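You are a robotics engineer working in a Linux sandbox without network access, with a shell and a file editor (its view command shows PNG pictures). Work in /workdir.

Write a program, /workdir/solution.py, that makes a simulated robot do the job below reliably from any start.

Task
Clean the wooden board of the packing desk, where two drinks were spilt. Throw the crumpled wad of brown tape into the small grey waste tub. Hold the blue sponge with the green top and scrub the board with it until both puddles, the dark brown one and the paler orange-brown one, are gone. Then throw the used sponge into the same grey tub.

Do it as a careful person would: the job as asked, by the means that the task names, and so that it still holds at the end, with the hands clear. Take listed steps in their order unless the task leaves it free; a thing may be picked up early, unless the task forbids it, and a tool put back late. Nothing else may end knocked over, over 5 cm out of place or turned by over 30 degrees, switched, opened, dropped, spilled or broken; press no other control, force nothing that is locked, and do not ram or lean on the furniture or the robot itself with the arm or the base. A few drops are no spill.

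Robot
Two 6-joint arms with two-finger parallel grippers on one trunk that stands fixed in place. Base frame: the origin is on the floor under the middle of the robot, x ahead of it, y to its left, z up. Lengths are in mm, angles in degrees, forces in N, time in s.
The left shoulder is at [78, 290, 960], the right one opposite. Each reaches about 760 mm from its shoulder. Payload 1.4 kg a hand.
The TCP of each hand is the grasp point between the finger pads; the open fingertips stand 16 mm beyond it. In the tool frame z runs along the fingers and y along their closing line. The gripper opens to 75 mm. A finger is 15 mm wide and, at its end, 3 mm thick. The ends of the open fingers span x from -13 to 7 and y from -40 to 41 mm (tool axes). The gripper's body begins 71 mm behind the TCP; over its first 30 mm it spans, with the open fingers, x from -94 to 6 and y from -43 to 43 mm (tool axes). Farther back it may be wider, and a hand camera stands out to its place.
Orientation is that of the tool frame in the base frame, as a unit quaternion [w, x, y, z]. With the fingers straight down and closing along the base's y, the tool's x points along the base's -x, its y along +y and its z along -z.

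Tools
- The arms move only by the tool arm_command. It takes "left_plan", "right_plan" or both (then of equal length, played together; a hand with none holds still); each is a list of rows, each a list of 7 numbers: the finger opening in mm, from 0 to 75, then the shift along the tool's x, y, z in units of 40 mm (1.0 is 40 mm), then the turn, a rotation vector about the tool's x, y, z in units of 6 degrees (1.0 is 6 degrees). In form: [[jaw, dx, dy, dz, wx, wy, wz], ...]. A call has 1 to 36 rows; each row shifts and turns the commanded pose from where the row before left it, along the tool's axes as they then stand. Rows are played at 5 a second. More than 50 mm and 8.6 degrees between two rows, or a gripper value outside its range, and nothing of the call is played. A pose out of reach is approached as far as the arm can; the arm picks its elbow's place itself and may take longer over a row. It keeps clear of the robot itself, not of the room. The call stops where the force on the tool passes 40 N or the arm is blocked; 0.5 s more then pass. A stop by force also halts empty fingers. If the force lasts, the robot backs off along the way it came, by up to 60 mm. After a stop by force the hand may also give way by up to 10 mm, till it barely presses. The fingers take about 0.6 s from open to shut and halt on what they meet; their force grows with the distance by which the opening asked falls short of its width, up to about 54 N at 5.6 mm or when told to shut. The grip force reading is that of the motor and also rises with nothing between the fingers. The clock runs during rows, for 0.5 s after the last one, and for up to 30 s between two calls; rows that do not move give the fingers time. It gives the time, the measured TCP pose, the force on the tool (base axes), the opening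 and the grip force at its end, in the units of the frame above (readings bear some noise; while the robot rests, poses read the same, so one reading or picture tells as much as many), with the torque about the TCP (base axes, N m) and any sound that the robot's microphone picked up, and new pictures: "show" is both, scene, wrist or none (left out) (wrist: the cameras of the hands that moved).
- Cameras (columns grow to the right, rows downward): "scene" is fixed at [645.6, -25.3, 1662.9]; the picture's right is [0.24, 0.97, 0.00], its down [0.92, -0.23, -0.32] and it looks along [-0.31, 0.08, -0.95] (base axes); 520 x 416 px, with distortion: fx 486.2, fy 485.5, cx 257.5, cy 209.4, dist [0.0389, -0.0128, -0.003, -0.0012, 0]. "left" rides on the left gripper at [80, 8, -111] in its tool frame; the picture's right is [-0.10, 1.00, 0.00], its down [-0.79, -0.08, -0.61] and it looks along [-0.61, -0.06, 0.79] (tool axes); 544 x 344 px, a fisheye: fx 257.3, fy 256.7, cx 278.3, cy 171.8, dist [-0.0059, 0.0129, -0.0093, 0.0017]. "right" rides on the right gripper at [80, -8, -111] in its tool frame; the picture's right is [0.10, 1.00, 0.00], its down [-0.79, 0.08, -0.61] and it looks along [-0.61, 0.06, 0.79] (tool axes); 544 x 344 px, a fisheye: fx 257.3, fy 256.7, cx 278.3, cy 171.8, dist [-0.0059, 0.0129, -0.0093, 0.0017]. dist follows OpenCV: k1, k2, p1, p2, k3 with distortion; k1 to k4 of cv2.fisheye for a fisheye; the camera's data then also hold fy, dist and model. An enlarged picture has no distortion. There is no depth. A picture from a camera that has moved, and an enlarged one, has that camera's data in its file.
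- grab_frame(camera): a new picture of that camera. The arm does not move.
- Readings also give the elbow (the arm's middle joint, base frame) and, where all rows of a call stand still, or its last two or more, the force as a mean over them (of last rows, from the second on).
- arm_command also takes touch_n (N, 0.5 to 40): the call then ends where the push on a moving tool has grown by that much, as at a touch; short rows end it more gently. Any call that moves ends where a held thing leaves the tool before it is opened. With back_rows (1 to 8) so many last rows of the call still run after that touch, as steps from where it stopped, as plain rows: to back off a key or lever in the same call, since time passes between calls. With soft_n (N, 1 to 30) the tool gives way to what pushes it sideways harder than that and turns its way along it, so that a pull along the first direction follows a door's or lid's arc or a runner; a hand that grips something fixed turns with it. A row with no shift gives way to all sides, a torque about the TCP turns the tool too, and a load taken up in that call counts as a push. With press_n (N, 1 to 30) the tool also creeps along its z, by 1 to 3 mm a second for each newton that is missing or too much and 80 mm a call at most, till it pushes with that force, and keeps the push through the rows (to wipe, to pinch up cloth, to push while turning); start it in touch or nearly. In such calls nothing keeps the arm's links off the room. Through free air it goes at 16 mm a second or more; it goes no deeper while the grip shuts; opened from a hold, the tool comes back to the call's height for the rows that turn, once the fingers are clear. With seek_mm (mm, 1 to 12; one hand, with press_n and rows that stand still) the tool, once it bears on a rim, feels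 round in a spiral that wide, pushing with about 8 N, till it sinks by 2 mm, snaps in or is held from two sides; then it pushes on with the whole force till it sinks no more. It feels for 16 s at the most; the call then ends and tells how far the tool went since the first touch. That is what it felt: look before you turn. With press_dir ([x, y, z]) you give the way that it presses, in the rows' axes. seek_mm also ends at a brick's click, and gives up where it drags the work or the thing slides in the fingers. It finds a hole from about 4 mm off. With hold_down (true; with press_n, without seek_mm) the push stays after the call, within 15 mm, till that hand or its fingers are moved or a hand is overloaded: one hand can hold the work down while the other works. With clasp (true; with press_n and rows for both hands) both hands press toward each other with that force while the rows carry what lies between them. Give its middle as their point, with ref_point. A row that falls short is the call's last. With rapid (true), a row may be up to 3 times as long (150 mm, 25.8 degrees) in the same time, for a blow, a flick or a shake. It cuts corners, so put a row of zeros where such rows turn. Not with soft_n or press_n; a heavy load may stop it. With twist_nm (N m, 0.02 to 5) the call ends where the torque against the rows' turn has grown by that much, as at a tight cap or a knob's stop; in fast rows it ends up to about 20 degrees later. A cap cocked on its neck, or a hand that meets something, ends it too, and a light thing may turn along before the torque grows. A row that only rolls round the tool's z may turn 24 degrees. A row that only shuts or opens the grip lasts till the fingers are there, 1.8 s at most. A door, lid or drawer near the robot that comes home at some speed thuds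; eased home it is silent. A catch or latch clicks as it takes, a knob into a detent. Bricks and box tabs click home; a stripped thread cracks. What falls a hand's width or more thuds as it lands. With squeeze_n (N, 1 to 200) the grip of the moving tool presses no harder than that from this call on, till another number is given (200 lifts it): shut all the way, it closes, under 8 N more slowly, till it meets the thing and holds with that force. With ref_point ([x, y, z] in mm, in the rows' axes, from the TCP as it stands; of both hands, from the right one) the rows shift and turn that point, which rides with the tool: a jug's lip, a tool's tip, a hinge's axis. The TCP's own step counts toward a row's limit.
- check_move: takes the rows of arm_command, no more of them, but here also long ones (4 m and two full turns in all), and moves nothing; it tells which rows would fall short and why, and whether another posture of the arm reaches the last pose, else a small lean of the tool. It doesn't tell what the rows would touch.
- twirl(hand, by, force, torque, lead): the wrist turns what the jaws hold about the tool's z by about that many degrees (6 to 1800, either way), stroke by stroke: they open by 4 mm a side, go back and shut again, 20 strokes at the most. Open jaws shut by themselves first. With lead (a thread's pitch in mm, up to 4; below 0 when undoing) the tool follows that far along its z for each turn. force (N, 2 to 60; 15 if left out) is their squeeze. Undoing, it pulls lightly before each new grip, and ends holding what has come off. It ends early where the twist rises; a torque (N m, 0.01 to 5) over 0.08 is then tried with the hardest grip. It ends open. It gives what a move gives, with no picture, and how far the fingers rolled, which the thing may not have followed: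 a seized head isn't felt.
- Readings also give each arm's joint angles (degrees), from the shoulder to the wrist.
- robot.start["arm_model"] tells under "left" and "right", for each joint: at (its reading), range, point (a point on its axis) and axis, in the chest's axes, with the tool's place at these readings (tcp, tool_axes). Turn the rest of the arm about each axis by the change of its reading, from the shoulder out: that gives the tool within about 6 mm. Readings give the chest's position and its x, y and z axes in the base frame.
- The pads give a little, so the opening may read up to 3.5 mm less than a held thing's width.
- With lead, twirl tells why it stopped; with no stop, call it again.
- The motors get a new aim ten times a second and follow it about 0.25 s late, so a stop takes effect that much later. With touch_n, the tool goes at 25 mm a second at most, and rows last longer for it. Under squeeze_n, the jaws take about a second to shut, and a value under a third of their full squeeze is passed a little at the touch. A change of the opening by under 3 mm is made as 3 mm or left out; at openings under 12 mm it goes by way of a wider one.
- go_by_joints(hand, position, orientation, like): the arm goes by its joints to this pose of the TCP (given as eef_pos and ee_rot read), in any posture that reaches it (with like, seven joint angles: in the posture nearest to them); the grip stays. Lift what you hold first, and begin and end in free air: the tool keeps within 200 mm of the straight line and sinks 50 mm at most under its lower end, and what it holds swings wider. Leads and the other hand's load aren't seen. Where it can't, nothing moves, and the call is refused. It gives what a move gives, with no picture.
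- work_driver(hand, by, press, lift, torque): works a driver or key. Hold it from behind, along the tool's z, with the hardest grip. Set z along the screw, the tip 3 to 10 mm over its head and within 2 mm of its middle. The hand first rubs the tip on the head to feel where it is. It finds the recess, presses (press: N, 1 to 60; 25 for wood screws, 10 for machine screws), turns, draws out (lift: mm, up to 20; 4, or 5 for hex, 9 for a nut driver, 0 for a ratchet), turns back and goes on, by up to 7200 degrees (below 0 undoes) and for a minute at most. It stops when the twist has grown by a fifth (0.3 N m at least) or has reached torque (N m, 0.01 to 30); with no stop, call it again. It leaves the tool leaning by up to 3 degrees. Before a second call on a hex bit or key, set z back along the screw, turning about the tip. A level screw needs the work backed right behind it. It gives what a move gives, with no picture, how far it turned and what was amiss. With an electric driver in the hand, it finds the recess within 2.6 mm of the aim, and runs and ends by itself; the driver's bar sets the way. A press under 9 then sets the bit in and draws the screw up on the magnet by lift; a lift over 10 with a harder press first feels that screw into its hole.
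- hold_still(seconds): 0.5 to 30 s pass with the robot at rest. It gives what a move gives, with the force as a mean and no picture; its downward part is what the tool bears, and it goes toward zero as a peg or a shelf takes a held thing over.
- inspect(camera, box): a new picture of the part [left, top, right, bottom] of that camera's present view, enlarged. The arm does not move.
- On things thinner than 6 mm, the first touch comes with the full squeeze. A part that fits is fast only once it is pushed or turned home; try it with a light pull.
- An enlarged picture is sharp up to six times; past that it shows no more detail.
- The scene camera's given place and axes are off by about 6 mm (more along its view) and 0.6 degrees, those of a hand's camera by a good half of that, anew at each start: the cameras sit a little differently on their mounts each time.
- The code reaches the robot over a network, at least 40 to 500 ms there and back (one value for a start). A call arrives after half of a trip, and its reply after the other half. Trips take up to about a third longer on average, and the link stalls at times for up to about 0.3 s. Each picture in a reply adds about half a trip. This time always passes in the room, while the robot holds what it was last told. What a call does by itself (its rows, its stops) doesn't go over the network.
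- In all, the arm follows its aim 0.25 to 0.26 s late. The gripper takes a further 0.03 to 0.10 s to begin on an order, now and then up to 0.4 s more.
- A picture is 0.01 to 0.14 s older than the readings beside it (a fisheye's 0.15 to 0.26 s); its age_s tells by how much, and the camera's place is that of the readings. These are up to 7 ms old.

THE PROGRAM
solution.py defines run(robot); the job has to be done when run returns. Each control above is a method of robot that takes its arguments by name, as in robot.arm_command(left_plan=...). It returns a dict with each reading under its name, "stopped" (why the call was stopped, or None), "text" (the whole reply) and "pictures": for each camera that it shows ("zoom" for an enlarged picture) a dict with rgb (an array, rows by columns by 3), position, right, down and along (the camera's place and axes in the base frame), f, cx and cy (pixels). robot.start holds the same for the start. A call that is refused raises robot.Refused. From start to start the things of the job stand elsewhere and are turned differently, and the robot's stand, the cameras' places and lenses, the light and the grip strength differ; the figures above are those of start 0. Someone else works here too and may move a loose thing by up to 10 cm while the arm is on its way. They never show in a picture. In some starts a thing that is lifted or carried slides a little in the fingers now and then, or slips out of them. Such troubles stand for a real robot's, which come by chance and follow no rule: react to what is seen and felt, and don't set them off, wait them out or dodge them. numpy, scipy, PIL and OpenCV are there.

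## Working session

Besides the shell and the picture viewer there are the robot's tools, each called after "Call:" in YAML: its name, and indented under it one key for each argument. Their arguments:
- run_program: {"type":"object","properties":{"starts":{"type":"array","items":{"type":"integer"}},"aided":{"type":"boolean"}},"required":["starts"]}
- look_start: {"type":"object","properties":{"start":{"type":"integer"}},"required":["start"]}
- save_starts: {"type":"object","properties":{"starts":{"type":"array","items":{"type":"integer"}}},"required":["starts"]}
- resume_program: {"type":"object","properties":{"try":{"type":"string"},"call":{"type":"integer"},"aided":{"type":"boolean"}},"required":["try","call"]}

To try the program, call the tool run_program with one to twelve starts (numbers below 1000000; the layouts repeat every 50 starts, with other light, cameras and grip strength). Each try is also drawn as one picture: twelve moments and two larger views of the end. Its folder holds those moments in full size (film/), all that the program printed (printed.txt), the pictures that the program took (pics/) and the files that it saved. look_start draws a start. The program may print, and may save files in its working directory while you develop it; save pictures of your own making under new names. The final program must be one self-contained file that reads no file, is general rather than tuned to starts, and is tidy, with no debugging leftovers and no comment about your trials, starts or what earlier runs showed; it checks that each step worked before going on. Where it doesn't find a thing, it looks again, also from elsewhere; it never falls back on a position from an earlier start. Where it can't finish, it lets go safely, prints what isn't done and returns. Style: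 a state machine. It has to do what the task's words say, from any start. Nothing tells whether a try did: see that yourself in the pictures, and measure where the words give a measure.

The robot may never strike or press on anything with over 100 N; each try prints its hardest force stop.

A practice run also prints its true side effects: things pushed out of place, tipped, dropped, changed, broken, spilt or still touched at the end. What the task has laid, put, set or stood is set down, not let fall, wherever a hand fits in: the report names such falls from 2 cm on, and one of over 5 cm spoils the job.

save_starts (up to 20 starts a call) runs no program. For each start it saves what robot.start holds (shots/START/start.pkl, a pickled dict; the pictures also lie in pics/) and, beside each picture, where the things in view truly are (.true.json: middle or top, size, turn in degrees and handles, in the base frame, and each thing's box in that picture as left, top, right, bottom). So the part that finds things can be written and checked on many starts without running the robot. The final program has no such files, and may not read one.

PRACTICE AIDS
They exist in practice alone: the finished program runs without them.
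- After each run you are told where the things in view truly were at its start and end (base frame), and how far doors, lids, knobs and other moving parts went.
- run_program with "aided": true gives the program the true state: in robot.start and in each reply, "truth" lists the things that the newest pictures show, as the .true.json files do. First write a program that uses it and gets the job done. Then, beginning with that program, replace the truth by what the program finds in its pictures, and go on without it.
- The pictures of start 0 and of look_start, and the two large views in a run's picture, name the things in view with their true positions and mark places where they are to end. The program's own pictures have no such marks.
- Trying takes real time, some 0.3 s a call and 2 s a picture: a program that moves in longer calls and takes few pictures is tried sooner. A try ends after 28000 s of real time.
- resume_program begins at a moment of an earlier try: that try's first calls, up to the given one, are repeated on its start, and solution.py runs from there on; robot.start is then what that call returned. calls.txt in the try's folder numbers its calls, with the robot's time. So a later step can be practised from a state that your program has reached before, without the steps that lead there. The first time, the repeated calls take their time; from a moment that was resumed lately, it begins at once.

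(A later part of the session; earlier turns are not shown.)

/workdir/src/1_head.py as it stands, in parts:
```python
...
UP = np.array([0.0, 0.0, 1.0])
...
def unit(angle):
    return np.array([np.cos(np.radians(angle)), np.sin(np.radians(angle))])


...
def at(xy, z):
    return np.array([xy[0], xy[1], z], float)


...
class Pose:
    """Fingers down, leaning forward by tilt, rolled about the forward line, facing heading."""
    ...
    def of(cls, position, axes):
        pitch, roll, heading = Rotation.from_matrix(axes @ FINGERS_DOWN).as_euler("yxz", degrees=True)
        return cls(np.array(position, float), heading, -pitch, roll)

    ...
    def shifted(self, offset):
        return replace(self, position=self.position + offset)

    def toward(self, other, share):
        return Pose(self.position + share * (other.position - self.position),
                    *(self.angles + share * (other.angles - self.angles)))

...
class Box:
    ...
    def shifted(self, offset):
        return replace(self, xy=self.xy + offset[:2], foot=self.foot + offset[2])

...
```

```bash
cd /workdir && cat src/4_plan.py src/5_job.py src/9_debug.py
```

```text
# ---------------------------------------------------------------------------- planning

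TRAVEL_Z = 865.0            # at this height the hand and its load pass over the tub
TUB_WALL = 4.0
SPONGE_GRIP_HEIGHT = 10.0   # of the fingertips above the sponge's underside
SPONGE_GRIP_BACK = 6.0      # leaning fingers bear on the sponge ahead of the grasp point


def shortfall(value, wanted):
    return max(0.0, wanted - value)


def with_tips_at(pose, opening, z):
    return pose.at_height(z + tip_depth(pose, opening))


def crowding(points, obstacles, wanted=12.0):
    """By how much these points come nearer to the obstacles than is wanted."""
    return sum(shortfall(box.distance(points).min(), wanted) for box in obstacles)


def with_reserve(arm, pose, spare=10.0):
    """The pose, the one above it, and both a little farther out, to leave room to correct."""
    poses = [pose, pose.at_height(TRAVEL_Z)]
    return poses + [p.over(p.xy + spare * unit(arm.radial(p.xy))) for p in poses]


def plan_wad_grip(arm, wad, obstacles):
    """The best (cost, pose, opening) in which this arm takes the wad, or None."""
    options = []
    for turn in range(-105, 106, 7):
        heading = arm.radial(wad.xy) + turn
        skew = abs(wrap(heading - wad.yaw, 180))
        across = np.hypot(wad.length * unit(skew)[1], wad.width * unit(skew)[0])
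        for tilt, roll, room in product((15, 25, 35, 45), (0, -10, 10), (30, 18)):
            opening = min(OPEN, across + room)
            pose = with_tips_at(Pose(wad.middle, heading, tilt, roll), opening, wad.foot)
            cost = (min(skew ** 2 / 30, 45 + (90 - skew) ** 2 / 10) + abs(tilt - 25) / 3
                    + abs(roll) + abs(turn) / 12 + (30 - room)
                    + 5 * crowding(pose.carry(gripper_points(opening)), obstacles))
            options.append((cost, with_reserve(arm, pose), (cost, pose, opening)))
    return arm.model.cheapest(options)


def sponge_grip(sponge, heading, tilt, roll=0.0, back=SPONGE_GRIP_BACK):
    pose = Pose(at(sponge.xy - back * unit(heading), 0), heading, tilt, roll)
    return with_tips_at(pose, OPEN, sponge.foot + SPONGE_GRIP_HEIGHT)


def sponge_grips(arm, sponge, obstacles, tilts, rolls=(0,)):
    """(cost, pose) for ways to take the sponge across its width."""
    for half_turn, tilt, roll, back in product((0, 180), tilts, rolls, (0, 10, -10)):
        turn = wrap(sponge.yaw + half_turn - arm.radial(sponge.xy))
        pose = sponge_grip(sponge, arm.radial(sponge.xy) + turn, tilt, roll, SPONGE_GRIP_BACK + back)
        yield (abs(tilt - 25) / 3 + 2 * abs(roll) + abs(back) + abs(turn) / 12
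               + 3 * crowding(pose.carry(gripper_points(OPEN)), obstacles)), pose


def plan_handover(giver, taker, view, sponge, tub, tilt):
    """Poses in which the giver takes the sponge and sets it down to suit the taker, or None."""
    free = view.wood & (np.abs(view.brown) < 0.1) | view.grown(view.silhouette(sponge.surface()), 12)
    room = view.depth_in(view.closed(free, 4))
    options = []
    for xy in view.xy[::8, ::8][room[::8, ::8] > 45]:
        if taker.distance(xy) < 620 and giver.distance(xy) < 520:
            for turn in (0, -15, -30):
                spot = replace(sponge, xy=xy, yaw=taker.radial(xy) + turn)
                grip = sponge_grip(spot, spot.yaw, tilt)
                cost = (3 * shortfall(view.sample(room, spot.surface()).min(), 35) + abs(turn) / 5
                        + np.linalg.norm(xy - sponge.xy) / 20
                        + 3 * crowding(grip.carry(gripper_points(OPEN)), [tub], 20))
                options.append((cost, with_reserve(taker, grip, 30), spot))
    spot = taker.model.cheapest(options)
    if not spot:
        return None
    options = []
    for cost, grip in sponge_grips(giver, sponge, [tub], (12, 18, 25, 32, 40), (0, -6, 6, -12, 12)):
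        back = (sponge.xy - grip.xy) @ unit(grip.heading)
        for heading in (spot.yaw, spot.yaw - 180):
            put = sponge_grip(spot, heading, grip.tilt, grip.roll, back)
            extra = (abs(heading - grip.heading) / 20 + abs(heading - giver.radial(spot.xy)) / 8
                     + 3 * crowding(put.carry(gripper_points(OPEN)), [tub]))
            options.append((cost + extra, with_reserve(giver, grip) + [put, put.shifted(40 * UP)], (grip, put)))
    return giver.model.cheapest(options)


def plan_drop(arm, tub, tilt):
    """The pose from which the arm's load falls most freely into the tub, or None."""
    mouth = replace(tub, length=tub.length - 2 * TUB_WALL, width=tub.width - 2 * TUB_WALL)
    hand = np.vstack([arm.load, gripper_points(OPEN)[:16]])
    radial = arm.radial(tub.xy)
    options = []
    for turn, more_tilt, roll in product(range(-100, 101, 5), range(0, 41, 8), range(0, 49, 12)):
        if tilt + more_tilt > 62:
            continue
        pose = Pose(np.zeros(3), radial + turn, tilt + more_tilt, -np.sign(turn) * roll)
        height = tub.top + 12 - pose.carry(hand)[:, 2].min()
        points = pose.carry(arm.load)[:, :2]
        for short in (0, 7, 14):
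            xy = tub.xy - short * unit(radial) - points.mean(axis=0)
            margin = -mouth.outline_distance(points + xy).max()
            cost = -min(margin, 20) + roll / 8 + more_tilt / 8 + short / 4 + abs(turn) / 40
            drop = replace(pose, position=at(xy, height))
            options.append((cost, [drop], drop))
    return arm.model.cheapest(options)


def scrub_loop(puddle, sponge, heading):
    """Places for the sponge's middle on a loop that takes it over all of a puddle and a margin."""
    axes = np.array([unit(heading), unit(heading + 90)])
    local = puddle @ axes.T
    low, high = local.min(axis=0), local.max(axis=0)
    half = np.maximum((high - low - [sponge.length, sponge.width]) / 2 + 30, 16)
    circle = np.array([unit(angle) for angle in range(0, 360, 30)])
    return ((low + high) / 2 + half * circle) @ axes


def plan_scrub(arm, puddle, sponge, grip, tub):
    """A loop of poses that scrubs the puddle with the sponge as taken by this grip, or None.

    Each pose is drawn toward the puddle's middle as far as reach and the tub demand.
    """
    load = grip.in_tool(sponge.surface())
    hand = np.vstack([load, gripper_points(sponge.width / 2)])
    best = None
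    for turn in (0, -15, 15, -30, 30, -50, 50):
        heading = arm.radial(puddle.mean(axis=0)) + turn
        places = scrub_loop(puddle, sponge, heading)
        pose = replace(grip.over((0, 0)), heading=heading)
        places = places - pose.carry(load)[:, :2].mean(axis=0)
        middle = places.mean(axis=0)
        shares = np.linspace(1, -0.5, 10)
        poses = [pose.over(middle + share * (xy - middle)) for xy in places for share in shares]
        fine = arm.model.reaches(poses) & [not crowding(p.carry(hand), [tub], 6) for p in poses]
        fine = fine.reshape(len(places), -1)
        loop = [poses[k * len(shares) + row.argmax()] for k, row in enumerate(fine) if row.any()]
        if len(loop) > 3:
            covers = [replace(sponge, xy=p.carry(load)[:, :2].mean(axis=0), yaw=heading).outline_distance(puddle) < -8
                      for p in loop]
            dwell = np.mean(covers, axis=0)
            cost = 50 * np.mean(dwell < 0.1) - np.percentile(dwell, 2) + abs(turn) / 200
            if best is None or cost < best[0]:
                best = cost, loop


def scrubbing_tilt(arm, puddles):
    """The least lean of the hand with which the arm gets the sponge round all the puddles."""
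    for tilt in range(30, 47, 4):
        poses = []
        for puddle in puddles:
            heading = arm.radial(puddle.mean(axis=0))
            poses += [sponge_grip(replace(SPONGE, xy=xy + 10 * unit(heading)), heading, tilt)
                      for xy in scrub_loop(puddle, SPONGE, heading)]
        if arm.model.reaches(poses).all():
            break
    return tilt


# ----------------------------------------------------------------------------- the job

PARKED = {"left": Pose(np.array([300.0, 390.0, 1030.0]), 20, 18),
          "right": Pose(np.array([270.0, -440.0, 1000.0]), -30, 12)}
# The left hand passes here so that it stays high until it is clear of the cartons.
LEFT_GATE = Pose(np.array([300.0, 160.0, 1020.0]), -25, 18)
WAD_SQUEEZE = 15
SPONGE_SQUEEZE = 15
SCRUB_PRESS = 5
CARRY_HEIGHT = 30.0


class Job:
    def __init__(self, robot):
        self.robot = robot
        self.left, self.right = Arm(robot, "left"), Arm(robot, "right")
        self.arm = None
        self.wad_binned = False
        self.puddles = None

    def scene(self):
        return Map(self.robot.grab_frame(camera="scene")["pictures"]["scene"])

    def scene_close(self, xy, reach):
        x0, x1, y0, y1 = around(xy, reach)
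        corners = [(x, y, BOARD_Z) for x in (x0, x1) for y in (y0, y1)]
        picture = self.robot.start["pictures"]["scene"]
        u, v = project(picture, corners)
        rows, columns = picture["rgb"].shape[:2]
        box = [max(0, int(u.min())), max(0, int(v.min())),
               min(columns, int(u.max()) + 1), min(rows, int(v.max()) + 1)]
        return Map(self.robot.inspect(camera="scene", box=box)["pictures"]["zoom"], around(xy, reach), 1.0)

    def park(self, arm):
        home = PARKED[arm.side]
        if arm.opening == 0:
            arm.set_jaws(45)
        if np.linalg.norm(arm.pose.position - home.position) > 25:
            arm.rise_to(TRAVEL_Z)
            arm.move(*([LEFT_GATE, home] if arm is self.left else [home]), step=45)

    def travel(self, arm, pose, step=35):
        arm.rise_to(TRAVEL_Z + arm.offset[2])
        gate = [LEFT_GATE] if arm is self.left and arm.pose.z > 1000 else []
        arm.move(*gate, pose.at_height(TRAVEL_Z + arm.offset[2]), step=step)

    def carry(self, arm, pose):
        """Take the load to above this pose, low over the board unless the tub is in the way."""
        above = pose.shifted(CARRY_HEIGHT * UP)
        hand = np.vstack([arm.load, gripper_points(arm.width)])
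        start = arm.aim.at_height(above.z)
        swept = np.vstack([start.toward(above, share).carry(hand) for share in np.linspace(0, 1, 30)])
        if crowding(swept, [self.tub.shifted(arm.offset)], 15):
            self.travel(arm, pose, step=20)
        else:
            arm.rise_to(above.z)
        arm.move(above, step=18)

    def go_to_view(self, arm, grip):
        """Go to where the hand camera sees the place of this grip."""
        back = 0.6 * (TRAVEL_Z - grip.z) * np.tan(np.radians(grip.tilt))
        self.travel(arm, grip.over(grip.xy - back * unit(grip.heading)))

    def survey(self):
        self.park(self.left)
        self.park(self.right)
        view = self.view = self.scene()
        self.tub, self.sponge = view.find_tub(), view.find_sponge()
        patches = [p for p in view.brown_patches() if self.right.distance(p.xy) < 730]
        self.wad = view.wad_among(patches)
        self.note("survey", self.tub, self.sponge, self.wad)
        if self.puddles is None:
            self.puddles = [p.points for p in patches if p.area > 1700]
            self.puddles.sort(key=lambda points: self.right.distance(points.mean(axis=0)))
            for points in self.puddles:
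                self.scene_close(points.mean(axis=0), 90)
        if self.wad:
            return "take_wad"
        if self.sponge and self.tub.outline_distance(self.sponge.xy) < 0:
            return None
        return "take_sponge"

    def take_wad(self):
        plans = [(plan_wad_grip(arm, self.wad, [self.tub, self.sponge]), arm) for arm in (self.right, self.left)]
        (_, grip, opening), arm = min(((plan, arm) for plan, arm in plans if plan),
                                      key=lambda option: option[0][0] + 8 * (option[1] is self.left))
        self.arm = arm
        arm.opening = opening
        height = grip.z - self.wad.foot
        self.go_to_view(arm, grip.shifted(arm.offset))
        wad = arm.look().find_wad(self.wad.shifted(arm.offset), 45)
        self.note("wad seen", wad)
        if not wad or abs(wrap(wad.yaw - self.wad.yaw, 180)) > 25:
            raise Setback("the wad is not where it was")
        arm.move(grip.over(wad.xy).at_height(arm.aim.z), grip.over(wad.xy).at_height(wad.foot + height + 40), step=15)
        for _ in range(3):
            wad = arm.look().find_wad(wad, 25)
            self.note("wad seen", wad)
            if not wad:
                raise Setback("the wad is not where it was")
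            arm.approach(grip.over(wad.xy).at_height(wad.foot + height + 32))
            arm.centre_on(wad.xy)
            arm.touch_down(3)
            wad = arm.look().find_wad(replace(wad, foot=arm.pose.z - height), 25)
            self.note("wad at touch", wad)
            if not wad:
                raise Setback("the wad is not between the fingers")
            ahead, aside = np.abs([unit(grip.heading), unit(grip.heading + 90)] @ (wad.xy - arm.pose.xy))
            if ahead < 11 and aside < 9:
                break
            arm.rise_to(arm.pose.z + 32)
        arm.offset = wad.middle - self.wad.middle
        arm.ease_off()
        arm.set_jaws(0, WAD_SQUEEZE)
        self.note("gripped")
        arm.load = arm.pose.in_tool(replace(wad, xy=arm.pose.xy, yaw=grip.heading).surface())
        self.grip = arm.pose
        return "bin_wad"

    def throw(self, arm):
        tub = self.tub.shifted(arm.offset)
        drop = plan_drop(arm, tub, self.grip.tilt)
        self.note("drop", drop)
        self.travel(arm, drop, step=20)
        arm.approach(drop)
        view = arm.look()
        seen = view.find_tub(tub, 25)
        self.note("over tub", tub, seen, view.fits[0] and view.fits[0].misfit)
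        self.scene_close(self.tub.xy, 100)
        arm.set_jaws(OPEN)

    def bin_wad(self):
        self.throw(self.arm)
        return "survey"

    @staticmethod
    def sight_sponge(arm, expected, grip, back, reach):
        """Look at the sponge; gives it and the grip on it, as they will read once the hand is down.

        The hand leans some degrees from its reading, so the sponge is seen to lean and seems
        to drift as the hand comes down.
        """
        view = arm.look()
        fit = view.find_sponge(expected, reach)
        arm.fits = view.fits
        if not fit:
            raise Setback("the sponge is not where it was")
        drift = (arm.pose.z - fit.box.top) * fit.upright[:2]
        sponge = replace(fit.box, xy=fit.box.xy + drift)
        heading = grip.heading + wrap(sponge.yaw - grip.heading, 180)
        roll = -np.degrees(fit.upright[:2] @ unit(heading + 90))
        return sponge, sponge_grip(sponge, heading, grip.tilt, grip.roll + roll, back)

    def grip_sponge(self, arm, planned):
        arm.opening = OPEN
        back = (self.sponge.xy - planned.xy) @ unit(planned.heading)
        self.go_to_view(arm, planned.shifted(arm.offset))
        sponge, grip = self.sight_sponge(arm, self.sponge.shifted(arm.offset), planned, back, 45)
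        self.note("sponge seen", arm.fits, grip)
        arm.move(grip.at_height(arm.aim.z), grip.shifted(32 * UP), step=15)
        sponge, grip = self.sight_sponge(arm, sponge, planned, back, 20)
        self.note("sponge seen", arm.fits, grip)
        arm.approach(grip.shifted(29 * UP))
        arm.centre_on(grip.xy)
        arm.sink_to(grip.z)
        view = arm.look()
        view.find_sponge(sponge, 20)
        self.note("down", view.fits, grip)
        arm.offset = sponge.middle - self.sponge.middle
        arm.set_jaws(0, SPONGE_SQUEEZE)
        self.note("gripped")
        self.grip, self.held = arm.pose, sponge
        arm.load = arm.pose.in_tool(sponge.surface())

    def take_sponge(self):
        arm = self.right
        self.tilt = scrubbing_tilt(arm, self.puddles)
        options = sponge_grips(arm, self.sponge, [self.tub], [self.tilt])
        grip = arm.model.cheapest([(cost, with_reserve(arm, pose), pose) for cost, pose in options if cost < 40])
        if not grip:
            return "pass_sponge"
        self.grip_sponge(arm, grip)
        return "scrub"

    def pass_sponge(self):
        arm = self.left
        grip, put = plan_handover(arm, self.right, self.view, self.sponge, self.tub, self.tilt)
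        self.note("stage", put)
        self.grip_sponge(arm, grip)
        self.carry(arm, replace(put.shifted(arm.offset), roll=self.grip.roll))
        arm.touch_down(3)
        self.note("put")
        arm.ease_off()
        self.note("eased")
        arm.set_jaws(OPEN)
        arm.look()
        self.note("opened")
        arm.rise_to(arm.pose.z + 35, step=5)
        arm.look()
        self.note("risen")
        return "survey"

    def scrub(self):
        arm = self.right
        for puddle in self.puddles:
            loop = plan_scrub(arm, puddle + arm.offset[:2], self.held, self.grip, self.tub.shifted(arm.offset))
            middle = loop[0].over(np.mean([p.xy for p in loop], axis=0))
            self.carry(arm, middle)
            arm.look()
            arm.touch_down(SCRUB_PRESS)
            view = self.scene_close(puddle.mean(axis=0), 90)
            self.note("down", puddle.mean(axis=0), len(loop), np.ptp([p.xy for p in loop], axis=0))
            arm.look()
            for round_ in range(2):
                arm.press([p.xy for p in loop] * 3 + [middle.xy], SCRUB_PRESS)
                self.note("rubbed")
            arm.rise_to(arm.pose.z + 30)
            arm.look()
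            if puddle is self.puddles[1]:
                self.scene_close(self.puddles[0].mean(axis=0), 90)
        return "bin_sponge"

    def bin_sponge(self):
        self.throw(self.right)
        self.park(self.right)
        self.scene_close(self.tub.xy, 100)
        for points in self.puddles:
            self.scene_close(points.mean(axis=0), 90)
        self.note("end")
        return None

    def note(self, *args):
        pass

    def run(self):
        state = "survey"
        for _ in range(14):
            self.note("STATE", state)
            try:
                state = getattr(self, state)()
            except Setback as setback:
                self.note("SETBACK", setback)
                state = "survey"
            if state is None:
                break


def run(robot):
    Job(robot).run()


# ---- development wrapper
np.set_printoptions(precision=1, suppress=True, linewidth=250)
class Spy:
    def __init__(s, r):
        s.r = r; s.start = r.start; s.Refused = r.Refused; s.truth = {}; s.t = 0; s.n = 0; s.side = 'right'; s.see(r.start); s.out = open('log.txt', 'w')
    def see(s, rep):
        for t in rep.get('truth') or []: s.truth[t['name']] = t
        s.t = rep.get('time_s', s.t)
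    def __getattr__(s, name):
        f = getattr(s.r, name)
        def g(**kw):
            rep = f(**kw); s.see(rep); s.n += 1
            if name == 'arm_command':
                s.side = 'left' if 'left_plan' in kw else 'right'
                if rep['stopped']: print('  !!', s.n, rep['stopped'][:200], file=s.out)
                for l in rep['text'].split('\n'):
                    if 'reach' in l or 'sound' in l or 'heard' in l or 'thud' in l or 'microphone' in l: print('  !!', s.n, l[:200], file=s.out)
            return rep
        return g
def _fmt(a):
    if isinstance(a, Box): return f'Box({a.xy} yaw {wrap(a.yaw,180):.0f} foot {a.foot:.1f})'
    if isinstance(a, Pose): return f'Pose({a.position} {a.angles})'
    if isinstance(a, list): return '<'+' '.join(map(_fmt,a))+'>'
    if isinstance(a, Fit): return f'{_fmt(a.box)} m{a.misfit:.2f} l{a.lean:.1f}'
    if isinstance(a, float): return f'{a:.2f}'
    return str(a)
def _note(self, *args):
    s = self.robot; arm = getattr(self, s.side); o = ''
    if s.truth and args[0] != 'STATE':
        for n in ('tape wad', 'sponge', 'desk waste tub'):
            t = s.truth.get(n)
            if t and (np.linalg.norm(np.array(t['centre'][:2]) - arm.pose.xy) < 60 or args[0] == 'end'): o += f" T:{n.split()[-1]}{np.array(t['centre'])}"
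    print(f'#{s.n} t{s.t:.0f}', *map(_fmt, args), '' if args[0] == 'STATE' else f'|{s.side[0]} {arm.pose.position} {arm.pose.angles} w{arm.width} F{arm.force}' + o, file=s.out, flush=True)
Job.note = _note
def run(robot):
    Job(Spy(robot)).run()
```

View /workdir/start0/pics/000_scene.png

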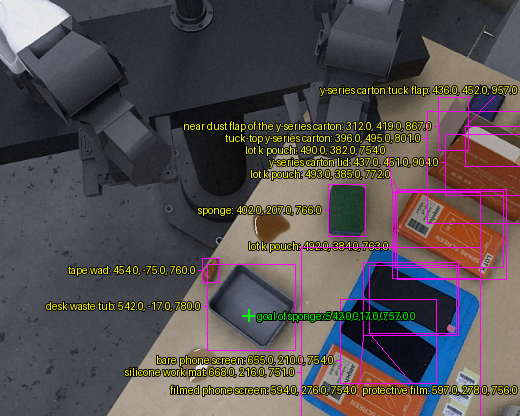

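```bash
cd /workdir && ls runs dev view | head -120; cat runs/012_start4/log.txt | cut -c1-260; echo; cat runs/013_start4/printed.txt | cut -c1-200 | head -60; cat dev/u.py dev/m.py
```

```text
dev:
build.sh
col.py
exp1.py
geo.py
kin.py
lib0.py
m.py
mont.py
src_v1
t1.py
t2.py
t3.py
t4.py
t5.py
t6.py
t7.py
t8.py
u.py

runs:
003_start0
004_start0
005_start0
006_start4
007_start4
008_start4
009_start4
010_start4
011_start4
012_start4
013_start4

view:
a.png
b.png
#0 t0 STATE survey 
#3 t6 survey Box([655.5  32.4] yaw -45 foot 750.0) Box([532.3 196.9] yaw -41 foot 750.0) Box([581.6 -95. ] yaw 37 foot 750.0) |r [ 264.5 -438.1  998.9] [-30.2  11.5  -0.3] w75.0 F[-4.3  5.2 -4.1]
#5 t6 STATE take_wad 
#7 t13 wad seen Box([ 570.  -100.9] yaw 38 foot 750.0) |r [ 560.5 -113.   869.2] [34.6 25.3 -0.4] w56.0 F[-6.5 -3.5 -0.6] T:wad[581. -93. 760.]
#9 t16 wad seen Box([ 571.7 -102.1] yaw 39 foot 750.0) |r [ 572.9 -102.5  815.6] [35.  25.5 -0.3] w56.0 F[0.1 0.2 2.2] T:wad[581. -93. 760.]
#12 t22 wad at touch Box([576.7 -99.1] yaw 38 foot 744.2) |r [ 573.1 -102.1  761.7] [35.  25.6 -0.3] w56.0 F[ 0.1 -1.1  3.5] T:wad[581. -93. 760.]
#14 t27 gripped |r [ 571.3 -101.2  761.9] [35.4 25.4  0.2] w22.2 F[0.9 0.6 0.5] T:wad[580. -92. 760.]
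#14 t27 STATE bin_wad 
#14 t27 drop Pose([648.   26.8 838.5] [29.1 49.4  0. ]) |r [ 571.3 -101.2  761.9] [35.4 25.4  0.2] w22.2 F[0.9 0.6 0.5] T:wad[580. -92. 760.]
#18 t34 over tub Box([650.7  28.3] yaw -45 foot 744.2) Box([654.7  31.1] yaw -44 foot 742.5) 1.01 |r [649.4  27.2 844.5] [29.2 50.   0.2] w22.2 F[-1.1  0.5  1.9] T:wad[657.  34. 852.] T:tub[658.  36. 780.]
#20 t36 STATE survey 
#23 t42 survey Box([655.2  31.5] yaw -45 foot 750.0) Box([532.3 196.9] yaw -41 foot 750.0) None |r [ 266.6 -441.9 1004.1] [-30.1  12.3  -0. ] w75.0 F[ 0.4 -0.6  0.1]
#23 t42 STATE take_sponge 
#23 t42 STATE pass_sponge 
#23 t42 stage Pose([448.2 167.4 777.5] [50.3 25.   0. ]) |r [ 266.6 -441.9 1004.1] [-30.1  12.3  -0. ] w75.0 F[ 0.4 -0.6  0.1]
#25 t48 sponge seen <Box([532.4 206.3] yaw -40 foot 779.4) m0.31 l3.8> Pose([529.6 205.  784.1] [-39.9  25.    2. ]) |l [508.5 216.  868.5] [-41.2  25.    0.4] w75.0 F[-1.6 -1.3  0.4] T:sponge[535. 200. 766.]
#27 t51 sponge seen <Box([532.1 202.9] yaw -40 foot 778.6) m0.26 l3.7> Pose([528.2 204.7 783.3] [-40.2  25.    1.9]) |l [531.  205.8 820.1] [-39.9  25.5   2.2] w75.0 F[-0.6  0.4  1.9] T:sponge[535. 200. 766.]
#31 t55 down <Box([533.7 198.9] yaw -41 foot 775.3) m0.31 l2.0> Pose([528.2 204.7 783.3] [-40.2  25.    1.9]) |l [530.6 204.7 782.4] [-40.1  25.5   2.1] w75.0 F[ 0.3 -0.3  1.3] T:sponge[535. 200. 766.]
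#32 t60 gripped |l [532.6 203.9 783.1] [-40.   26.    2.4] w28.9 F[3.6 1.3 3.1] T:sponge[538. 202. 767.]
#35 t70 put |l [452.  170.4 788. ] [50.1 25.   1.5] w26.0 F[-0.4 -0.5  5.3] T:sponge[456. 181. 768.]
#36 t71 eased |l [450.2 170.8 790.1] [50.1 24.9  1.8] w26.0 F[ 1.8 -0.2 -1. ] T:sponge[455. 182. 769.]
#38 t73 opened |l [448.1 171.9 790. ] [50.  24.7  2.4] w75.0 F[-1.   0.  -1.2] T:sponge[454. 182. 766.]
#40 t77 risen |l [446.5 173.3 824.7] [50.  24.4  3.1] w75.0 F[-0.7  0.5 -2.1] T:sponge[455. 179. 766.]
#40 t77 STATE survey 
#43 t84 survey Box([656.5  33.9] yaw -45 foot 750.0) Box([455.2 177.6] yaw 52 foot 750.0) None |l [ 300.1  390.5 1026.4] [20.2 17.9  0.1] w75.0 F[-2.8 -2.6 -3.6]
#43 t84 STATE take_sponge 
#45 t90 sponge seen <Box([449.4 163.7] yaw 52 foot 765.2) m0.30 l5.2> Pose([451.2 165.6 767.5] [52.5 46.   0.2]) |r [409.1 119.9 867.3] [50.6 45.5  0.1] w75.0 F[-3.  -3.8 -0.5]
#47 t94 sponge seen <Box([454.6 163.9] yaw 51 foot 767.8) m0.34 l5.3> Pose([452.8 162.3 770.3] [51.3 46.  -0.5]) |r [449.  166.7 815.2] [52.2 46.7  0.2] w75.0 F[0.1 1.1 2. ] T:sponge[455. 179. 766.]
#51 t98 down <Box([419.1 120.7] yaw 51 foot 756.0) m4.11 l1.7> Pose([452.8 162.3 770.3] [51.3 46.  -0.5]) |r [452.7 163.4 770.1] [51.3 46.5 -0.4] w75.0 F[-1.9 -0.6  2.1] T:sponge[455. 179. 766.]
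#52 t104 gripped |r [456.  166.1 773.2] [51.4 47.6 -0.4] w29.8 F[-2.5 -2.1  2.4] T:sponge[457. 182. 768.]
#52 t104 STATE scrub 
#57 t113 down [461.3  49.9] 12 [53.6 58.3] |r [466.3  42.5 772.6] [40.3 49.5 -0.3] w27.0 F[-2.1 -2.3  5.1] T:sponge[470.  56. 768.]
#60 t124 rubbed |r [501.1  61.8 762.9] [39.6 59.8 -0.9] w27.2 F[4.2 1.  4.1] T:sponge[508.  73. 766.]
  !! 62 stopped in row 2 (right hand): the arm was blocked; the commanded pose is now the measured one
#62 t133 SETBACK the right arm stopped: stopped in row 2 (right hand): the arm was blocked; the commanded pose is now the measured one |r [483.9  57.1 773. ] [39.2 67.  -0.3] w26.8 F[ 1.7  1.1 -0.7] T:sponge[491.  70. 776.]
#62 t133 STATE survey 
#66 t142 survey Box([656.3  33. ] yaw -44 foot 750.0) None None |r [ 269.1 -439.  1003.3] [-29.9  11.8  -0.8] w45.4 F[-3.7  3.3 -5.1] T:sponge[ 267. -448.  985.]
#66 t142 STATE take_sponge 

still [458.8  36.  798.6] [40.3 46.5 -0.4] [3.1, 2.3, -2.9] [-0.08, 0.03, 0.02] [40.2, 39.7, 0.0, 105.6, -11.8, 90.1, -0.3] None
touch [466.9  42.9 772. ] [40.3 49.6 -0.3] [-3.6, -1.4, 5.7] [-0.03, 0.03, 0.03] [40.2, 45.0, 0.0, 106.1, -20.6, 90.1, -0.3] None
time_s: 113.8
left_eef_pos: [301.0, 391.1, 1027.5]
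left_ee_rot: [0.155, -0.173, 0.972, 0.028]
left_force: [-1.2, -0.8, -1.9]
left_mean force: [-1.44, -1.04, -1.41]
left_moment: [0.03, 0.02, 0.09]
left_grip_width: 75.0
left_grip_force: 0.1
left_joint angles: [-20.6, -9.3, 0.0, 101.9, 69.3, 90.0, -0.4]
left_elbow: [39.2, 292.0, 1220.1]
right_eef_pos: [466.9, 42.9, 772.0]
right_ee_rot: [0.395, -0.314, 0.852, 0.142]
right_force: [-3.6, -1.4, 5.7]
right_mean force: [-1.52, -0.86, 3.6]
right_moment: [-0.03, 0.03, 0.03]
right_grip_width: 27.0
right_grip_force: 10.3
right_joint angles: [40.2, 45.0, 0.0, 106.1, -20.6, 90.1, -0.3]
right_elbow: [217.9, -167.0, 1147.0]
right joints allow a turn about the tool's z of: [120.0, -120.0]
chest position: [0.0, 0.1, 960.0]
chest axes: [[1.0, 0.0, 0.0001], [0.0, 1.0, 0.0], [-0.0001, 0.0, 1.0]]
still [466.9  42.9 772. ] [40.3 49.6 -0.3] [-2.6, -2.1, 5.2] [-0.05, 0.05, -0.01] [40.2, 45.0, 0.0, 106.1, -20.6, 90.2, -0.3] None
press [470.6  46.2 767.6] [40.1 51.1 -0.4] [-4.7, -3.8, 7.1] [-0.07, 0.05, 0.0] [40.2, 46.4, 0.0, 106.0, -23.5, 90.2, -0.3] None
press1 [471.1  46.6 767.4] [40.2 51.3 -0.4] [-5.9, -4.5, 7.5] [-0.02, 0.04, 0.01] [40.2, 46.5, 0.0, 106.0, -23.8, 90.2, -0.3] None
press1 [471.1  46.7 767.4] [40.2 51.3 -0.4] [-5.9, -3.7, 8.1] [-0.03, 0.05, 0.03] [40.2, 46.5, 0.0, 106.0, -23.8, 90.2, -0.3] None
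side [475.5  50.2 766.3] [40.7 52.6  0.2] [-5.1, -3.9, 7.6] [-0.03, 0.05, 0.02] [39.9, 47.5, 0.0, 105.5, -25.6, 89.1, -0.3] None
fore [490.3  61.8 764.8] [40.4 57.6 -0.2] [-4.7, -3.5, 8.2] [0.04, -0.05, 0.06] [40.0, 50.8, 0.0, 104.2, -32.6, 89.8, -0.3] None
time_s: 128.8
left_eef_pos: [301.3, 391.3, 1027.8]
left_ee_rot: [0.156, -0.173, 0.972, 0.029]
left_force: [-1.3, 0.5, -1.3]
left_moment: [0.01, 0.01, 0.04]
left_grip_width: 75.0
left_grip_force: 0.0
left_joint angles: [-20.7, -9.3, 0.0, 101.8, 69.3, 90.0, -0.4]
left_elbow: [39.0, 292.2, 1221.1]
right_eef_pos: [490.3, 61.8, 764.8]
right_ee_rot: [0.453, -0.303, 0.822, 0.165]
right_force: [-4.7, -3.5, 8.2]
right_moment: [0.04, -0.05, 0.06]
right_grip_width: 27.2
right_grip_force: 11.4
right_joint angles: [40.0, 50.8, 0.0, 104.2, -32.6, 89.8, -0.3]
right_elbow: [231.9, -156.2, 1127.2]
right joints allow a turn about the tool's z of: [120.0, -120.0]
chest position: [0.0, 0.1, 960.0]
chest axes: [[1.0, 0.0, 0.0002], [0.0, 1.0, 0.0], [-0.0002, 0.0, 1.0]]
still [490.3  61.8 764.8] [40.4 57.6 -0.2] [-3.7, -4.4, 8.1] [0.09, -0.02, 0.11] [40.0, 50.8, 0.0, 104.2, -32.6, 89.8, -0.3] None
side plain [491.6  62.9 763.9] [40.3 57.5 -0.1] [-1.3, -2.5, 7.5] [0.02, 0.02, 0.08] [40.0, 51.1, 0.0, 103.6, -32.4, 89.7, -0.3] None
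fore plain [491.5  61.7 766.5] [40.2 58.  -0.3] [-2.1, -2.7, 6.2] [0.04, -0.02, 0.0] [39.9, 50.6, 0.0, 104.3, -33.0, 89.9, -0.3] None
up [473.8  47.4 775.4] [40.3 51.5 -0.2] [2.2, 2.6, -0.8] [0.06, -0.05, 0.02] [40.0, 45.6, 0.0, 105.5, -22.5, 89.9, -0.3] None
import sys,time,json,glob,os
from PIL import Image
exec(''.join(open('/workdir/src/'+f).read() for f in ['1_head.py','2_vision.py','3_arm.py','4_plan.py','5_job.py']))
np.set_printoptions(precision=2,suppress=True,linewidth=200)
def pic(f):
    f=f[:-4] if f.endswith('.png') else f
    p=json.load(open(f+'.json'));p={k:(np.array(v) if isinstance(v,list) else v) for k,v in p.items()}
    p['rgb']=np.array(Image.open(f+'.png').convert('RGB'));return p
def tcp_of(p,side):
    s=1 if side=='left' else -1
    C=np.array([[-0.1*s,1,0],[-0.79,-0.08*s,-0.61],[-0.61,-0.06*s,0.79]]).T
    R=np.array([p['right'],p['down'],p['along']]).T@np.linalg.inv(C)
    return p['position']-R@[80,8*s,-111]
def show(ims,n,out='/workdir/view/a.png'):
    H=max(i.shape[0] for i in ims);W=max(i.shape[1] for i in ims);o=[]
    for i in ims:
        if i.ndim==2: i=np.dstack([i]*3)
        c=np.zeros((H+2,W+2,3),'u1');c[:i.shape[0],:i.shape[1]]=i.clip(0,255);o.append(c)
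    while len(o)%n:o.append(o[0]*0)
    Image.fromarray(np.vstack([np.hstack(o[k:k+n]) for k in range(0,len(o),n)])).save(out)
def outline(im,m,c):
    cv2.drawContours(im,cv2.findContours(m.astype('u1'),cv2.RETR_LIST,cv2.CHAIN_APPROX_NONE)[0],-1,c,1)
def u8(v): return v.rgb.clip(0,255).astype('u1').copy()
def pose_of(p,side):
    s=1 if side=='left' else -1
    C=np.array([[-0.1*s,1,0],[-0.79,-0.08*s,-0.61],[-0.61,-0.06*s,0.79]]).T
    R=np.array([p['right'],p['down'],p['along']]).T@np.linalg.inv(C)
    U,_,V=np.linalg.svd(R);R=U@V
    return Pose.of(p['position']-R@[80.3,8.3*s,-110.4],R)
def closeup(f,width):
    p=pic(f);ps=pose_of(p,'left' if 'left' in f else 'right')
    v=CloseUp(p,[ps.carry(finger_points(width,s)) for s in(-1,1)]);v.pose=ps;return v
def draw(v,*boxes):
    im=(255*(v.rgb.clip(0,255)/255)**.7).astype('u1').copy()
    if hasattr(v,'hidden'): outline(im,v.hidden,(0,255,255))
    for box in boxes:
      if box:
        for r in v.cells_of(box.surface()): cv2.circle(im,(int(round(r[1])),int(round(r[0]))),1,(255,0,0),-1)
    return im
def fs(fits): return ' '.join(f'[{x.box.xy} y{wrap(x.box.yaw,180):.1f} f{x.box.foot:.1f} m{x.misfit:.2f} l{x.lean:.1f}]' for x in fits if x)
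import sys,numpy as np,cv2,os
from PIL import Image
out=sys.argv[1]; n=int(sys.argv[2]); fs=sys.argv[3:]
ims=[np.array(Image.open(f).convert('RGB')) for f in fs]
H=max(i.shape[0] for i in ims);W=max(i.shape[1] for i in ims)
o=[]
for f,i in zip(fs,ims):
    c=np.zeros((H,W,3),'u1');c[:i.shape[0],:i.shape[1]]=i
    cv2.putText(c,os.path.basename(f)[:-4],(5,18),0,0.55,(255,255,0),1,cv2.LINE_AA);o.append(c)
while len(o)%n:o.append(o[0]*0)
Image.fromarray(np.vstack([np.hstack(o[k:k+n]) for k in range(0,len(o),n)])).save(out)
```

```bash
cd /workdir && tail -22 runs/012_start4/calls.txt | cut -c1-220; cat solution.py | head -60
```

```text
45 90.1 s arm_command
46 92.6 s arm_command
47 93.6 s arm_command
48 94.9 s arm_command
49 95.9 s arm_command
50 97.4 s arm_command
51 98.3 s arm_command
52 103.9 s arm_command
53 105.7 s arm_command
54 107.8 s arm_command
55 108.8 s arm_command
56 112.8 s arm_command
57 113.1 s inspect
58 114.1 s arm_command
59 122.2 s arm_command
60 123.5 s arm_command
61 131.5 s arm_command
62 133.1 s arm_command
63 134.5 s arm_command
64 136.6 s arm_command
65 141.7 s arm_command
66 141.9 s grab_frame
"""Clean the packing desk: bin the tape wad, scrub both puddles away, bin the sponge.

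A state machine (see Job.run).  The scene camera finds the things and checks the
result of each step; the hand cameras guide the last centimetres.  Lengths are in
mm and angles in degrees, in the robot's base frame, unless a name says otherwise.
"""
from dataclasses import dataclass, replace
from itertools import product

import cv2
import numpy as np
from scipy.optimize import least_squares
from scipy.spatial.transform import Rotation

BOARD_Z = 750.0
WORK_AREA = (200.0, 860.0, -380.0, 440.0)    # x and y limits of what the arms can reach
UP = np.array([0.0, 0.0, 1.0])


# --------------------------------------------------------------------------- geometry

def unit(angle):
    return np.array([np.cos(np.radians(angle)), np.sin(np.radians(angle))])


def bearing(vector):
    return float(np.degrees(np.arctan2(vector[1], vector[0])))


def wrap(angle, period=360.0):
    return (angle + period / 2) % period - period / 2


def at(xy, z):
    return np.array([xy[0], xy[1], z], float)


FINGERS_DOWN = np.diag([-1.0, 1.0, -1.0])


@dataclass
class Pose:
    """Fingers down, leaning forward by tilt, rolled about the forward line, facing heading."""
    position: np.ndarray
    heading: float
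    tilt: float
    roll: float = 0.0

    @classmethod
    def of(cls, position, axes):
        pitch, roll, heading = Rotation.from_matrix(axes @ FINGERS_DOWN).as_euler("yxz", degrees=True)
        return cls(np.array(position, float), heading, -pitch, roll)

    @property
    def angles(self):
        return np.array([self.heading, self.tilt, self.roll], float)

    @property
    def axes(self):
        lean = Rotation.from_euler("yxz", [-self.tilt, self.roll, self.heading], degrees=True)
```

```bash
cd /workdir && tail -42 solution.py; cat runs/012_start4/pics/057_zoom.json 2>/dev/null | head -5; ls runs/012_start4/pics
```

```text
            for share, inset in self.profile])

    def outline_distance(self, points):
        """Signed distance to the outline as seen from above; negative inside."""
        local = np.abs((np.asarray(points)[..., :2] - self.xy) @ self.axes.T)
        beyond = local - (np.array([self.length, self.width]) / 2 - self.corner)
        return (np.linalg.norm(np.maximum(beyond, 0), axis=-1)
                + np.minimum(beyond.max(axis=-1), 0) - self.corner)

    def distance(self, points):
        side = self.outline_distance(points)
        above = np.asarray(points)[..., 2] - self.top
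        return (np.hypot(np.maximum(side, 0), np.maximum(above, 0))
                + np.minimum(np.maximum(side, above), 0))


TUB = Box(np.zeros(2), 0.0, 130.0, 100.0, 60.0, 14.0, ((0, 5), (1, 0)))
SPONGE = Box(np.zeros(2), 0.0, 90.0, 60.0, 32.0, 8.0)
GREEN_LAYER = replace(SPONGE, height=8.0, foot=SPONGE.top - 8.0)
WAD = Box(np.zeros(2), 0.0, 50.0, 26.0, 20.0, 12.0, ((0, 10), (0.5, 0), (1, 10)))
np.set_printoptions(precision=1,suppress=True,linewidth=200)
def run(robot):
    def P(r):
        w,x,y,z=r['right_ee_rot'];return Pose.of(r['right_eef_pos'],Rotation.from_quat([x,y,z,w]).as_matrix())
    p=P(robot.start);R=p.axes;down=(R.T@-UP).tolist()
    def go(tag,ds,**k):
        r=robot.arm_command(right_plan=[[0,*(R.T@np.array(d,float)/40).tolist(),0,0,0] for d in ds],**k)
        q=P(r);print(tag,q.position,q.angles,r['right_force'],r['right_moment'],r['right_joint angles'],r['stopped']);return r
    Z=[0,0,0];pr=dict(press_n=5,press_dir=down)
    go('still',[Z])
    r=go('touch',[Z]*16,**pr);print(r['text'])
    go('still',[Z]*3)
    go('press',[Z]*16,**pr)
    go('press1',[Z]*1,**pr)
    go('press1',[Z]*1,**pr)
    a=at(unit(p.heading+90)*10,0);f=at(unit(p.heading)*10,0)
    go('side',[a,a,-a,-a,-a,-a,a,a]*2,**pr)
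    r=go('fore',[f,f,-f,-f,-f,-f,f,f]*2,**pr);print(r['text'])
    go('still',[Z]*3)
    go('side plain',[a,a,-a,-a,-a,-a,a,a]*2)
    go('fore plain',[f,f,-f,-f,-f,-f,f,f]*2)
    go('up',[[0,0,10]]*5)
000_left.json
000_left.png
000_right.json
000_right.png
000_scene.json
000_scene.png
004_scene.json
004_scene.png
005_zoom.json
005_zoom.png
006_zoom.json
006_zoom.png
009_right.json
009_right.png
011_right.json
011_right.png
015_right.json
015_right.png
023_right.json
023_right.png
024_zoom.json
024_zoom.png
030_scene.json
030_scene.png
032_left.json
032_left.png
035_left.json
035_left.png
040_left.json
040_left.png
050_left.json
050_left.png
052_left.json
052_left.png
057_scene.json
057_scene.png
060_right.json
060_right.png
062_right.json
062_right.png
067_right.json
067_right.png
072_right.json
072_right.png
075_zoom.json
075_zoom.png
076_right.json
076_right.png
087_scene.json
087_scene.png
```

```bash
cd /workdir && cat > dev/exp_base.py <<'EOF'

np.set_printoptions(precision=1,suppress=True,linewidth=200)
class Raw:
    def __init__(s, robot, side='right'):
        s.robot=robot; s.side=side; s.rep=robot.start; s.pose=s.P(robot.start); s.aim=s.pose; s.jaw=0
    def P(s,r):
        w,x,y,z=r[s.side+'_ee_rot'];return Pose.of(r[s.side+'_eef_pos'],Rotation.from_quat([x,y,z,w]).as_matrix())
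    def play(s,tag,path,**k):
        for f in range(0,len(path),36):
            rows=[]
            for pose in path[f:f+36]:
                axes=s.aim.axes
                turn=Rotation.from_matrix(axes.T@pose.axes).as_rotvec(degrees=True)
                rows.append([float(v) for v in (s.jaw,*(axes.T@(pose.position-s.aim.position))/40,*turn/6)]); s.aim=pose
            r=s.robot.arm_command(**{s.side+'_plan':rows},**k); s.pose=s.P(r); s.rep=r
        if tag: print(tag,'aim',s.aim.position,'d',s.pose.position-s.aim.position,'da',s.pose.angles-s.aim.angles,'z',round(s.pose.z,1),'F',r[s.side+'_force'],r[s.side+'_moment'],'w',r[s.side+'_grip_width'],r['stopped'] or '')
        return r
    def move(s,tag,*poses,step=20,**k):
        path,last=[],s.aim
        for pose in poses:
            n=int(np.ceil(max(np.linalg.norm(pose.position-last.position)/step,np.abs(pose.angles-last.angles).sum()/6,1)))
            path+=[last.toward(pose,(i+1)/n) for i in range(n)]; last=pose
        return s.play(tag,path,**k)
EOF
cat > dev/exp2.py <<'EOF'
def run(robot):
    a=Raw(robot)
    box=[270,170,380,290]
    def zoom(): robot.inspect(camera='scene',box=[230,130,420,330])
    for k in range(12):
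        a.move('down',a.aim.shifted(-5*UP))
        if a.pose.tilt-a.aim.tilt>3.5: break
    mid=a.aim
    zoom()
    f=at(unit(mid.heading),0); s=at(unit(mid.heading+90),0)
    for k in range(2):
        for ang in range(0,360,90):
            a.move(f'loop{ang}',mid.shifted(27*(np.cos(np.radians(ang))*f+np.sin(np.radians(ang))*s)))
    for k in range(3):
        a.move('rub',*[mid.shifted(27*(np.cos(np.radians(ang))*f+np.sin(np.radians(ang))*s)) for ang in range(0,360*2,30)],mid)
        a.move('up',mid.shifted(60*UP),mid.shifted(60*UP-60*f))
        zoom()
        a.move('down',mid.shifted(60*UP),mid)
    a.move('up',mid.shifted(60*UP),show='wrist')
EOF
cat src/1_head.py dev/exp_base.py dev/exp2.py > solution.py
```

```text
(no output)
```

Call:
resume_program:
  try: "runs/012_start4"
  call: 55
  aided: true

```text
start 4: the program ran to its end; ended at 163 s after 33 calls; force stops 0; side effects: sponge is still touched; picture: runs/014_start4/film.png
truly, at the start (base frame, mm): tape wad middle [581.0, -93.0, 760.0], turned -143.0 degrees; desk waste tub middle [658.0, 36.0, 780.0], turned 45.0 degrees; sponge middle [535.0, 200.0, 766.0]; near dust flap of the y-series carton middle [383.0, 419.0, 867.0], turned to 142.0 degrees (shut 0.0, open 150.0); y-series carton tuck flap middle [507.0, 452.0, 957.0], turned to 18.0 degrees (shut 4.0, open 90.0); y-series carton lid middle [508.0, 451.0, 904.0], turned to 100.0 degrees (shut 0.0, open 175.0)
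truly, at the end (base frame, mm): tape wad middle [639.0, 29.0, 764.0], turned -154.0 degrees; desk waste tub middle [658.0, 36.0, 780.0], turned 45.0 degrees; sponge middle [466.0, 45.0, 795.0]; near dust flap of the y-series carton middle [383.0, 419.0, 867.0], turned to 142.0 degrees (shut 0.0, open 150.0); y-series carton tuck flap middle [507.0, 452.0, 957.0], turned to 18.0 degrees (shut 4.0, open 90.0); y-series carton lid middle [508.0, 451.0, 904.0], turned to 100.0 degrees (shut 0.0, open 175.0); tuck-top y-series carton middle [466.0, 495.0, 801.0], turned -47.0 degrees; ink pad middle [318.0, 559.0, 756.0], turned -45.0 degrees; filmed phone screen middle [665.0, 276.0, 754.0], turned -41.0 degrees; protective film middle [667.0, 278.0, 756.0], its own corners [[587.0, 239.0, 756.0], [639.0, 194.0, 756.0], [742.0, 313.0, 756.0], [690.0, 358.0, 756.0]], 100% lying open; bare phone screen middle [726.0, 210.0, 754.0], turned -48.0 degrees; silicone work mat middle [739.0, 216.0, 751.0], turned -44.0 degrees; far dust flap of the y-series carton middle [548.0, 573.0, 867.0], turned to 142.0 degrees (shut 0.0, open 150.0); rubber stamp middle [382.0, 622.0, 789.0], turned -45.0 degrees; lot k pouch middle [563.0, 385.0, 772.0]; lot k pouch middle [561.0, 382.0, 754.0]
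truly, parts that move: near dust flap of the y-series carton turns from 0 (shut) to 150 (open) degrees: 142 at the start, 142 to 142 on the way, 142 at the end; y-series carton tuck flap turns from 4 (shut) to 90 (open) degrees: 18 at the start, 18 to 18 on the way, 18 at the end; y-series carton lid turns from 0 (shut) to 175 (open) degrees: 100 at the start, 100 to 100 on the way, 100 at the end; far dust flap of the y-series carton turns from 0 (shut) to 150 (open) degrees: 142 at the start, 142 to 142 on the way, 142 at the end
.7, 4.7] [-0.02, 0.08, 0.01] w 27.0 
down aim [458.8  36.  748.6] d [ 7.9  7.1 24.1] da [0.  3.1 0.1] z 772.7 F [-1.4, -1.2, 5.2] [-0.07, 0.08, 0.01] w 27.0 
down aim [458.8  36.  743.6] d [10.   8.2 26.7] da [-0.   3.8  0.1] z 770.3 F [-5.6, -3.3, 8.0] [-0.08, 0.1, -0.03] w 27.0 
loop0 aim [479.4  53.5 743.6] d [ 8.1  7.3 26.7] da [0.  3.9 0.1] z 770.3 F [-9.3, -7.2, 7.4] [0.06, -0.04, -0.02] w 27.0 
loop90 aim [441.3  56.6 743.6] d [27.5  7.7 29.2] da [-1.5  6.5 -1. ] z 772.8 F [4.7, 1.3, 1.5] [-0.08, 0.01, 0.09] w 27.0 
loop180 aim [438.2  18.5 743.6] d [19.4 20.4 30.2] da [-0.   7.   0.3] z 773.8 F [4.4, 5.2, -1.0] [-0.02, 0.07, -0.08] w 26.8 
loop270 aim [476.3  15.4 743.6] d [ 4.3 18.3 27.9] da [1.2 4.8 1.4] z 771.5 F [-6.5, -2.7, 5.5] [0.08, -0.04, -0.13] w 27.0 
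loop0 aim [479.4  53.5 743.6] d [13.5  1.6 27.4] da [-0.4  4.  -0.2] z 771.0 F [-5.7, -5.5, 6.0] [0.04, -0.04, 0.03] w 27.0 
loop90 aim [441.3  56.6 743.6] d [29.6  6.2 29. ] da [-1.6  6.  -1.4] z 772.6 F [6.2, 1.4, -0.4] [-0.08, 0.03, 0.11] w 27.0 
loop180 aim [438.2  18.5 743.6] d [21.1 20.4 30.2] da [-0.1  7.   0.1] z 773.8 F [5.0, 5.4, -1.3] [-0.02, 0.05, -0.1] w 26.8 
loop270 aim [476.3  15.4 743.6] d [ 5.3 18.  27.3] da [1.3 4.8 1.5] z 770.9 F [-7.7, -2.3, 5.9] [0.07, -0.01, -0.09] w 27.0 
rub aim [458.8  36.  743.6] d [23.2 11.1 29.2] da [-0.9  6.5 -0.7] z 772.8 F [5.8, 1.5, 0.4] [-0.05, 0.03, 0.07] w 27.0 
up aim [413.1  -2.8 803.6] d [ 2.5 -2.7 -0.3] da [-0.3 -0.  -0.4] z 803.3 F [4.8, 2.6, -2.9] [-0.09, 0.06, 0.02] w 26.8 
down aim [458.8  36.  743.6] d [10.3  6.4 27.3] da [-0.4  4.  -0.2] z 770.9 F [-4.1, -4.0, 7.2] [-0.07, 0.04, 0.02] w 27.0 
rub aim [458.8  36.  743.6] d [24.7 11.  29.5] da [-0.7  6.6 -0.6] z 773.1 F [7.2, 3.8, -1.4] [-0.11, 0.04, 0.09] w 26.8 
up aim [413.1  -2.8 803.6] d [ 2.8 -4.  -0.3] da [-0.5  0.1 -0.2] z 803.3 F [5.6, 2.4, -3.0] [-0.13, 0.04, 0.0] w 25.5 
down aim [458.8  36.  743.6] d [10.4  8.5 27.2] da [-0.5  4.2 -0.1] z 770.8 F [-5.1, -4.6, 6.3] [-0.06, 0.02, 0.04] w 25.6 
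rub aim [458.8  36.  743.6] d [26.3 10.1 29.3] da [-1.   6.8 -0.7] z 772.9 F [4.5, 2.6, 0.6] [-0.01, 0.03, 0.04] w 25.5 
up aim [413.1  -2.8 803.6] d [ 1.6 -3.8  0.9] da [-0.5  0.2 -0.4] z 804.5 F [3.9, 2.5, -2.2] [-0.1, 0.08, 0.0] w 25.5 
down aim [458.8  36.  743.6] d [12.7  5.4 27.4] da [-0.7  4.  -0.2] z 771.0 F [-5.4, -4.0, 7.8] [-0.04, 0.01, -0.01] w 25.6 
up aim [458.8  36.  803.6] d [ 0.3 -3.5 -0.3] da [-0.6  0.3 -0.2] z 803.3 F [1.9, 1.3, -3.0] [0.04, -0.12, 0.04] w 25.5
```

```bash
cd /workdir && head -12 runs/014_start4/printed.txt | cut -c1-200; ls runs/014_start4/pics | grep png | tail; python3 dev/m.py view/a.png 2 $(ls runs/014_start4/pics/*zoom.png | tail -4)
```

```text
down aim [458.8  36.  793.6] d [0.5 1.  5.4] da [0.  0.5 0.1] z 799.0 F [2.4, 2.6, 0.1] [-0.09, 0.04, 0.03] w 26.8 
down aim [458.8  36.  788.6] d [ 2.5  3.  12.3] da [-0.   1.4  0. ] z 800.9 F [-0.1, -0.2, 1.5] [-0.07, 0.1, 0.04] w 26.8 
down aim [458.8  36.  783.6] d [ 2.4  2.9 12.6] da [0.1 1.4 0.1] z 796.2 F [0.6, -0.5, 2.1] [-0.04, 0.04, 0.03] w 26.8 
down aim [458.8  36.  778.6] d [ 2.   2.6 10.6] da [-0.   1.1  0.1] z 789.2 F [-1.0, -0.5, 2.2] [-0.06, 0.06, 0.02] w 26.8 
down aim [458.8  36.  773.6] d [ 2.1  2.7 11.8] da [-0.   1.1  0.1] z 785.4 F [-0.2, -1.7, 2.0] [-0.04, 0.03, 0.02] w 26.8 
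down aim [458.8  36.  768.6] d [ 2.5  2.4 11. ] da [-0.   1.1  0.1] z 779.6 F [-1.7, -0.7, 2.1] [-0.03, 0.01, 0.0] w 26.8 
down aim [458.8  36.  763.6] d [ 4.   3.8 14.2] da [0.  1.5 0.1] z 777.8 F [0.4, 1.5, 2.1] [-0.04, 0.05, 0.02] w 26.8 
down aim [458.8  36.  758.6] d [ 5.5  4.8 17.1] da [0.  2.1 0.2] z 775.7 F [0.8, 0.7, 2.1] [-0.07, 0.09, 0.03] w 26.8 
down aim [458.8  36.  753.6] d [ 6.7  6.3 20.1] da [0.  2.7 0.1] z 773.7 F [-1.4, -0.7, 4.7] [-0.02, 0.08, 0.01] w 27.0 
down aim [458.8  36.  748.6] d [ 7.9  7.1 24.1] da [0.  3.1 0.1] z 772.7 F [-1.4, -1.2, 5.2] [-0.07, 0.08, 0.01] w 27.0 
down aim [458.8  36.  743.6] d [10.   8.2 26.7] da [-0.   3.8  0.1] z 770.3 F [-5.6, -3.3, 8.0] [-0.08, 0.1, -0.03] w 27.0 
loop0 aim [479.4  53.5 743.6] d [ 8.1  7.3 26.7] da [0.  3.9 0.1] z 770.3 F [-9.3, -7.2, 7.4] [0.06, -0.04, -0.02] w 27.0 
074_right.png
087_zoom.png
101_zoom.png
106_zoom.png
111_zoom.png
113_right.png
```

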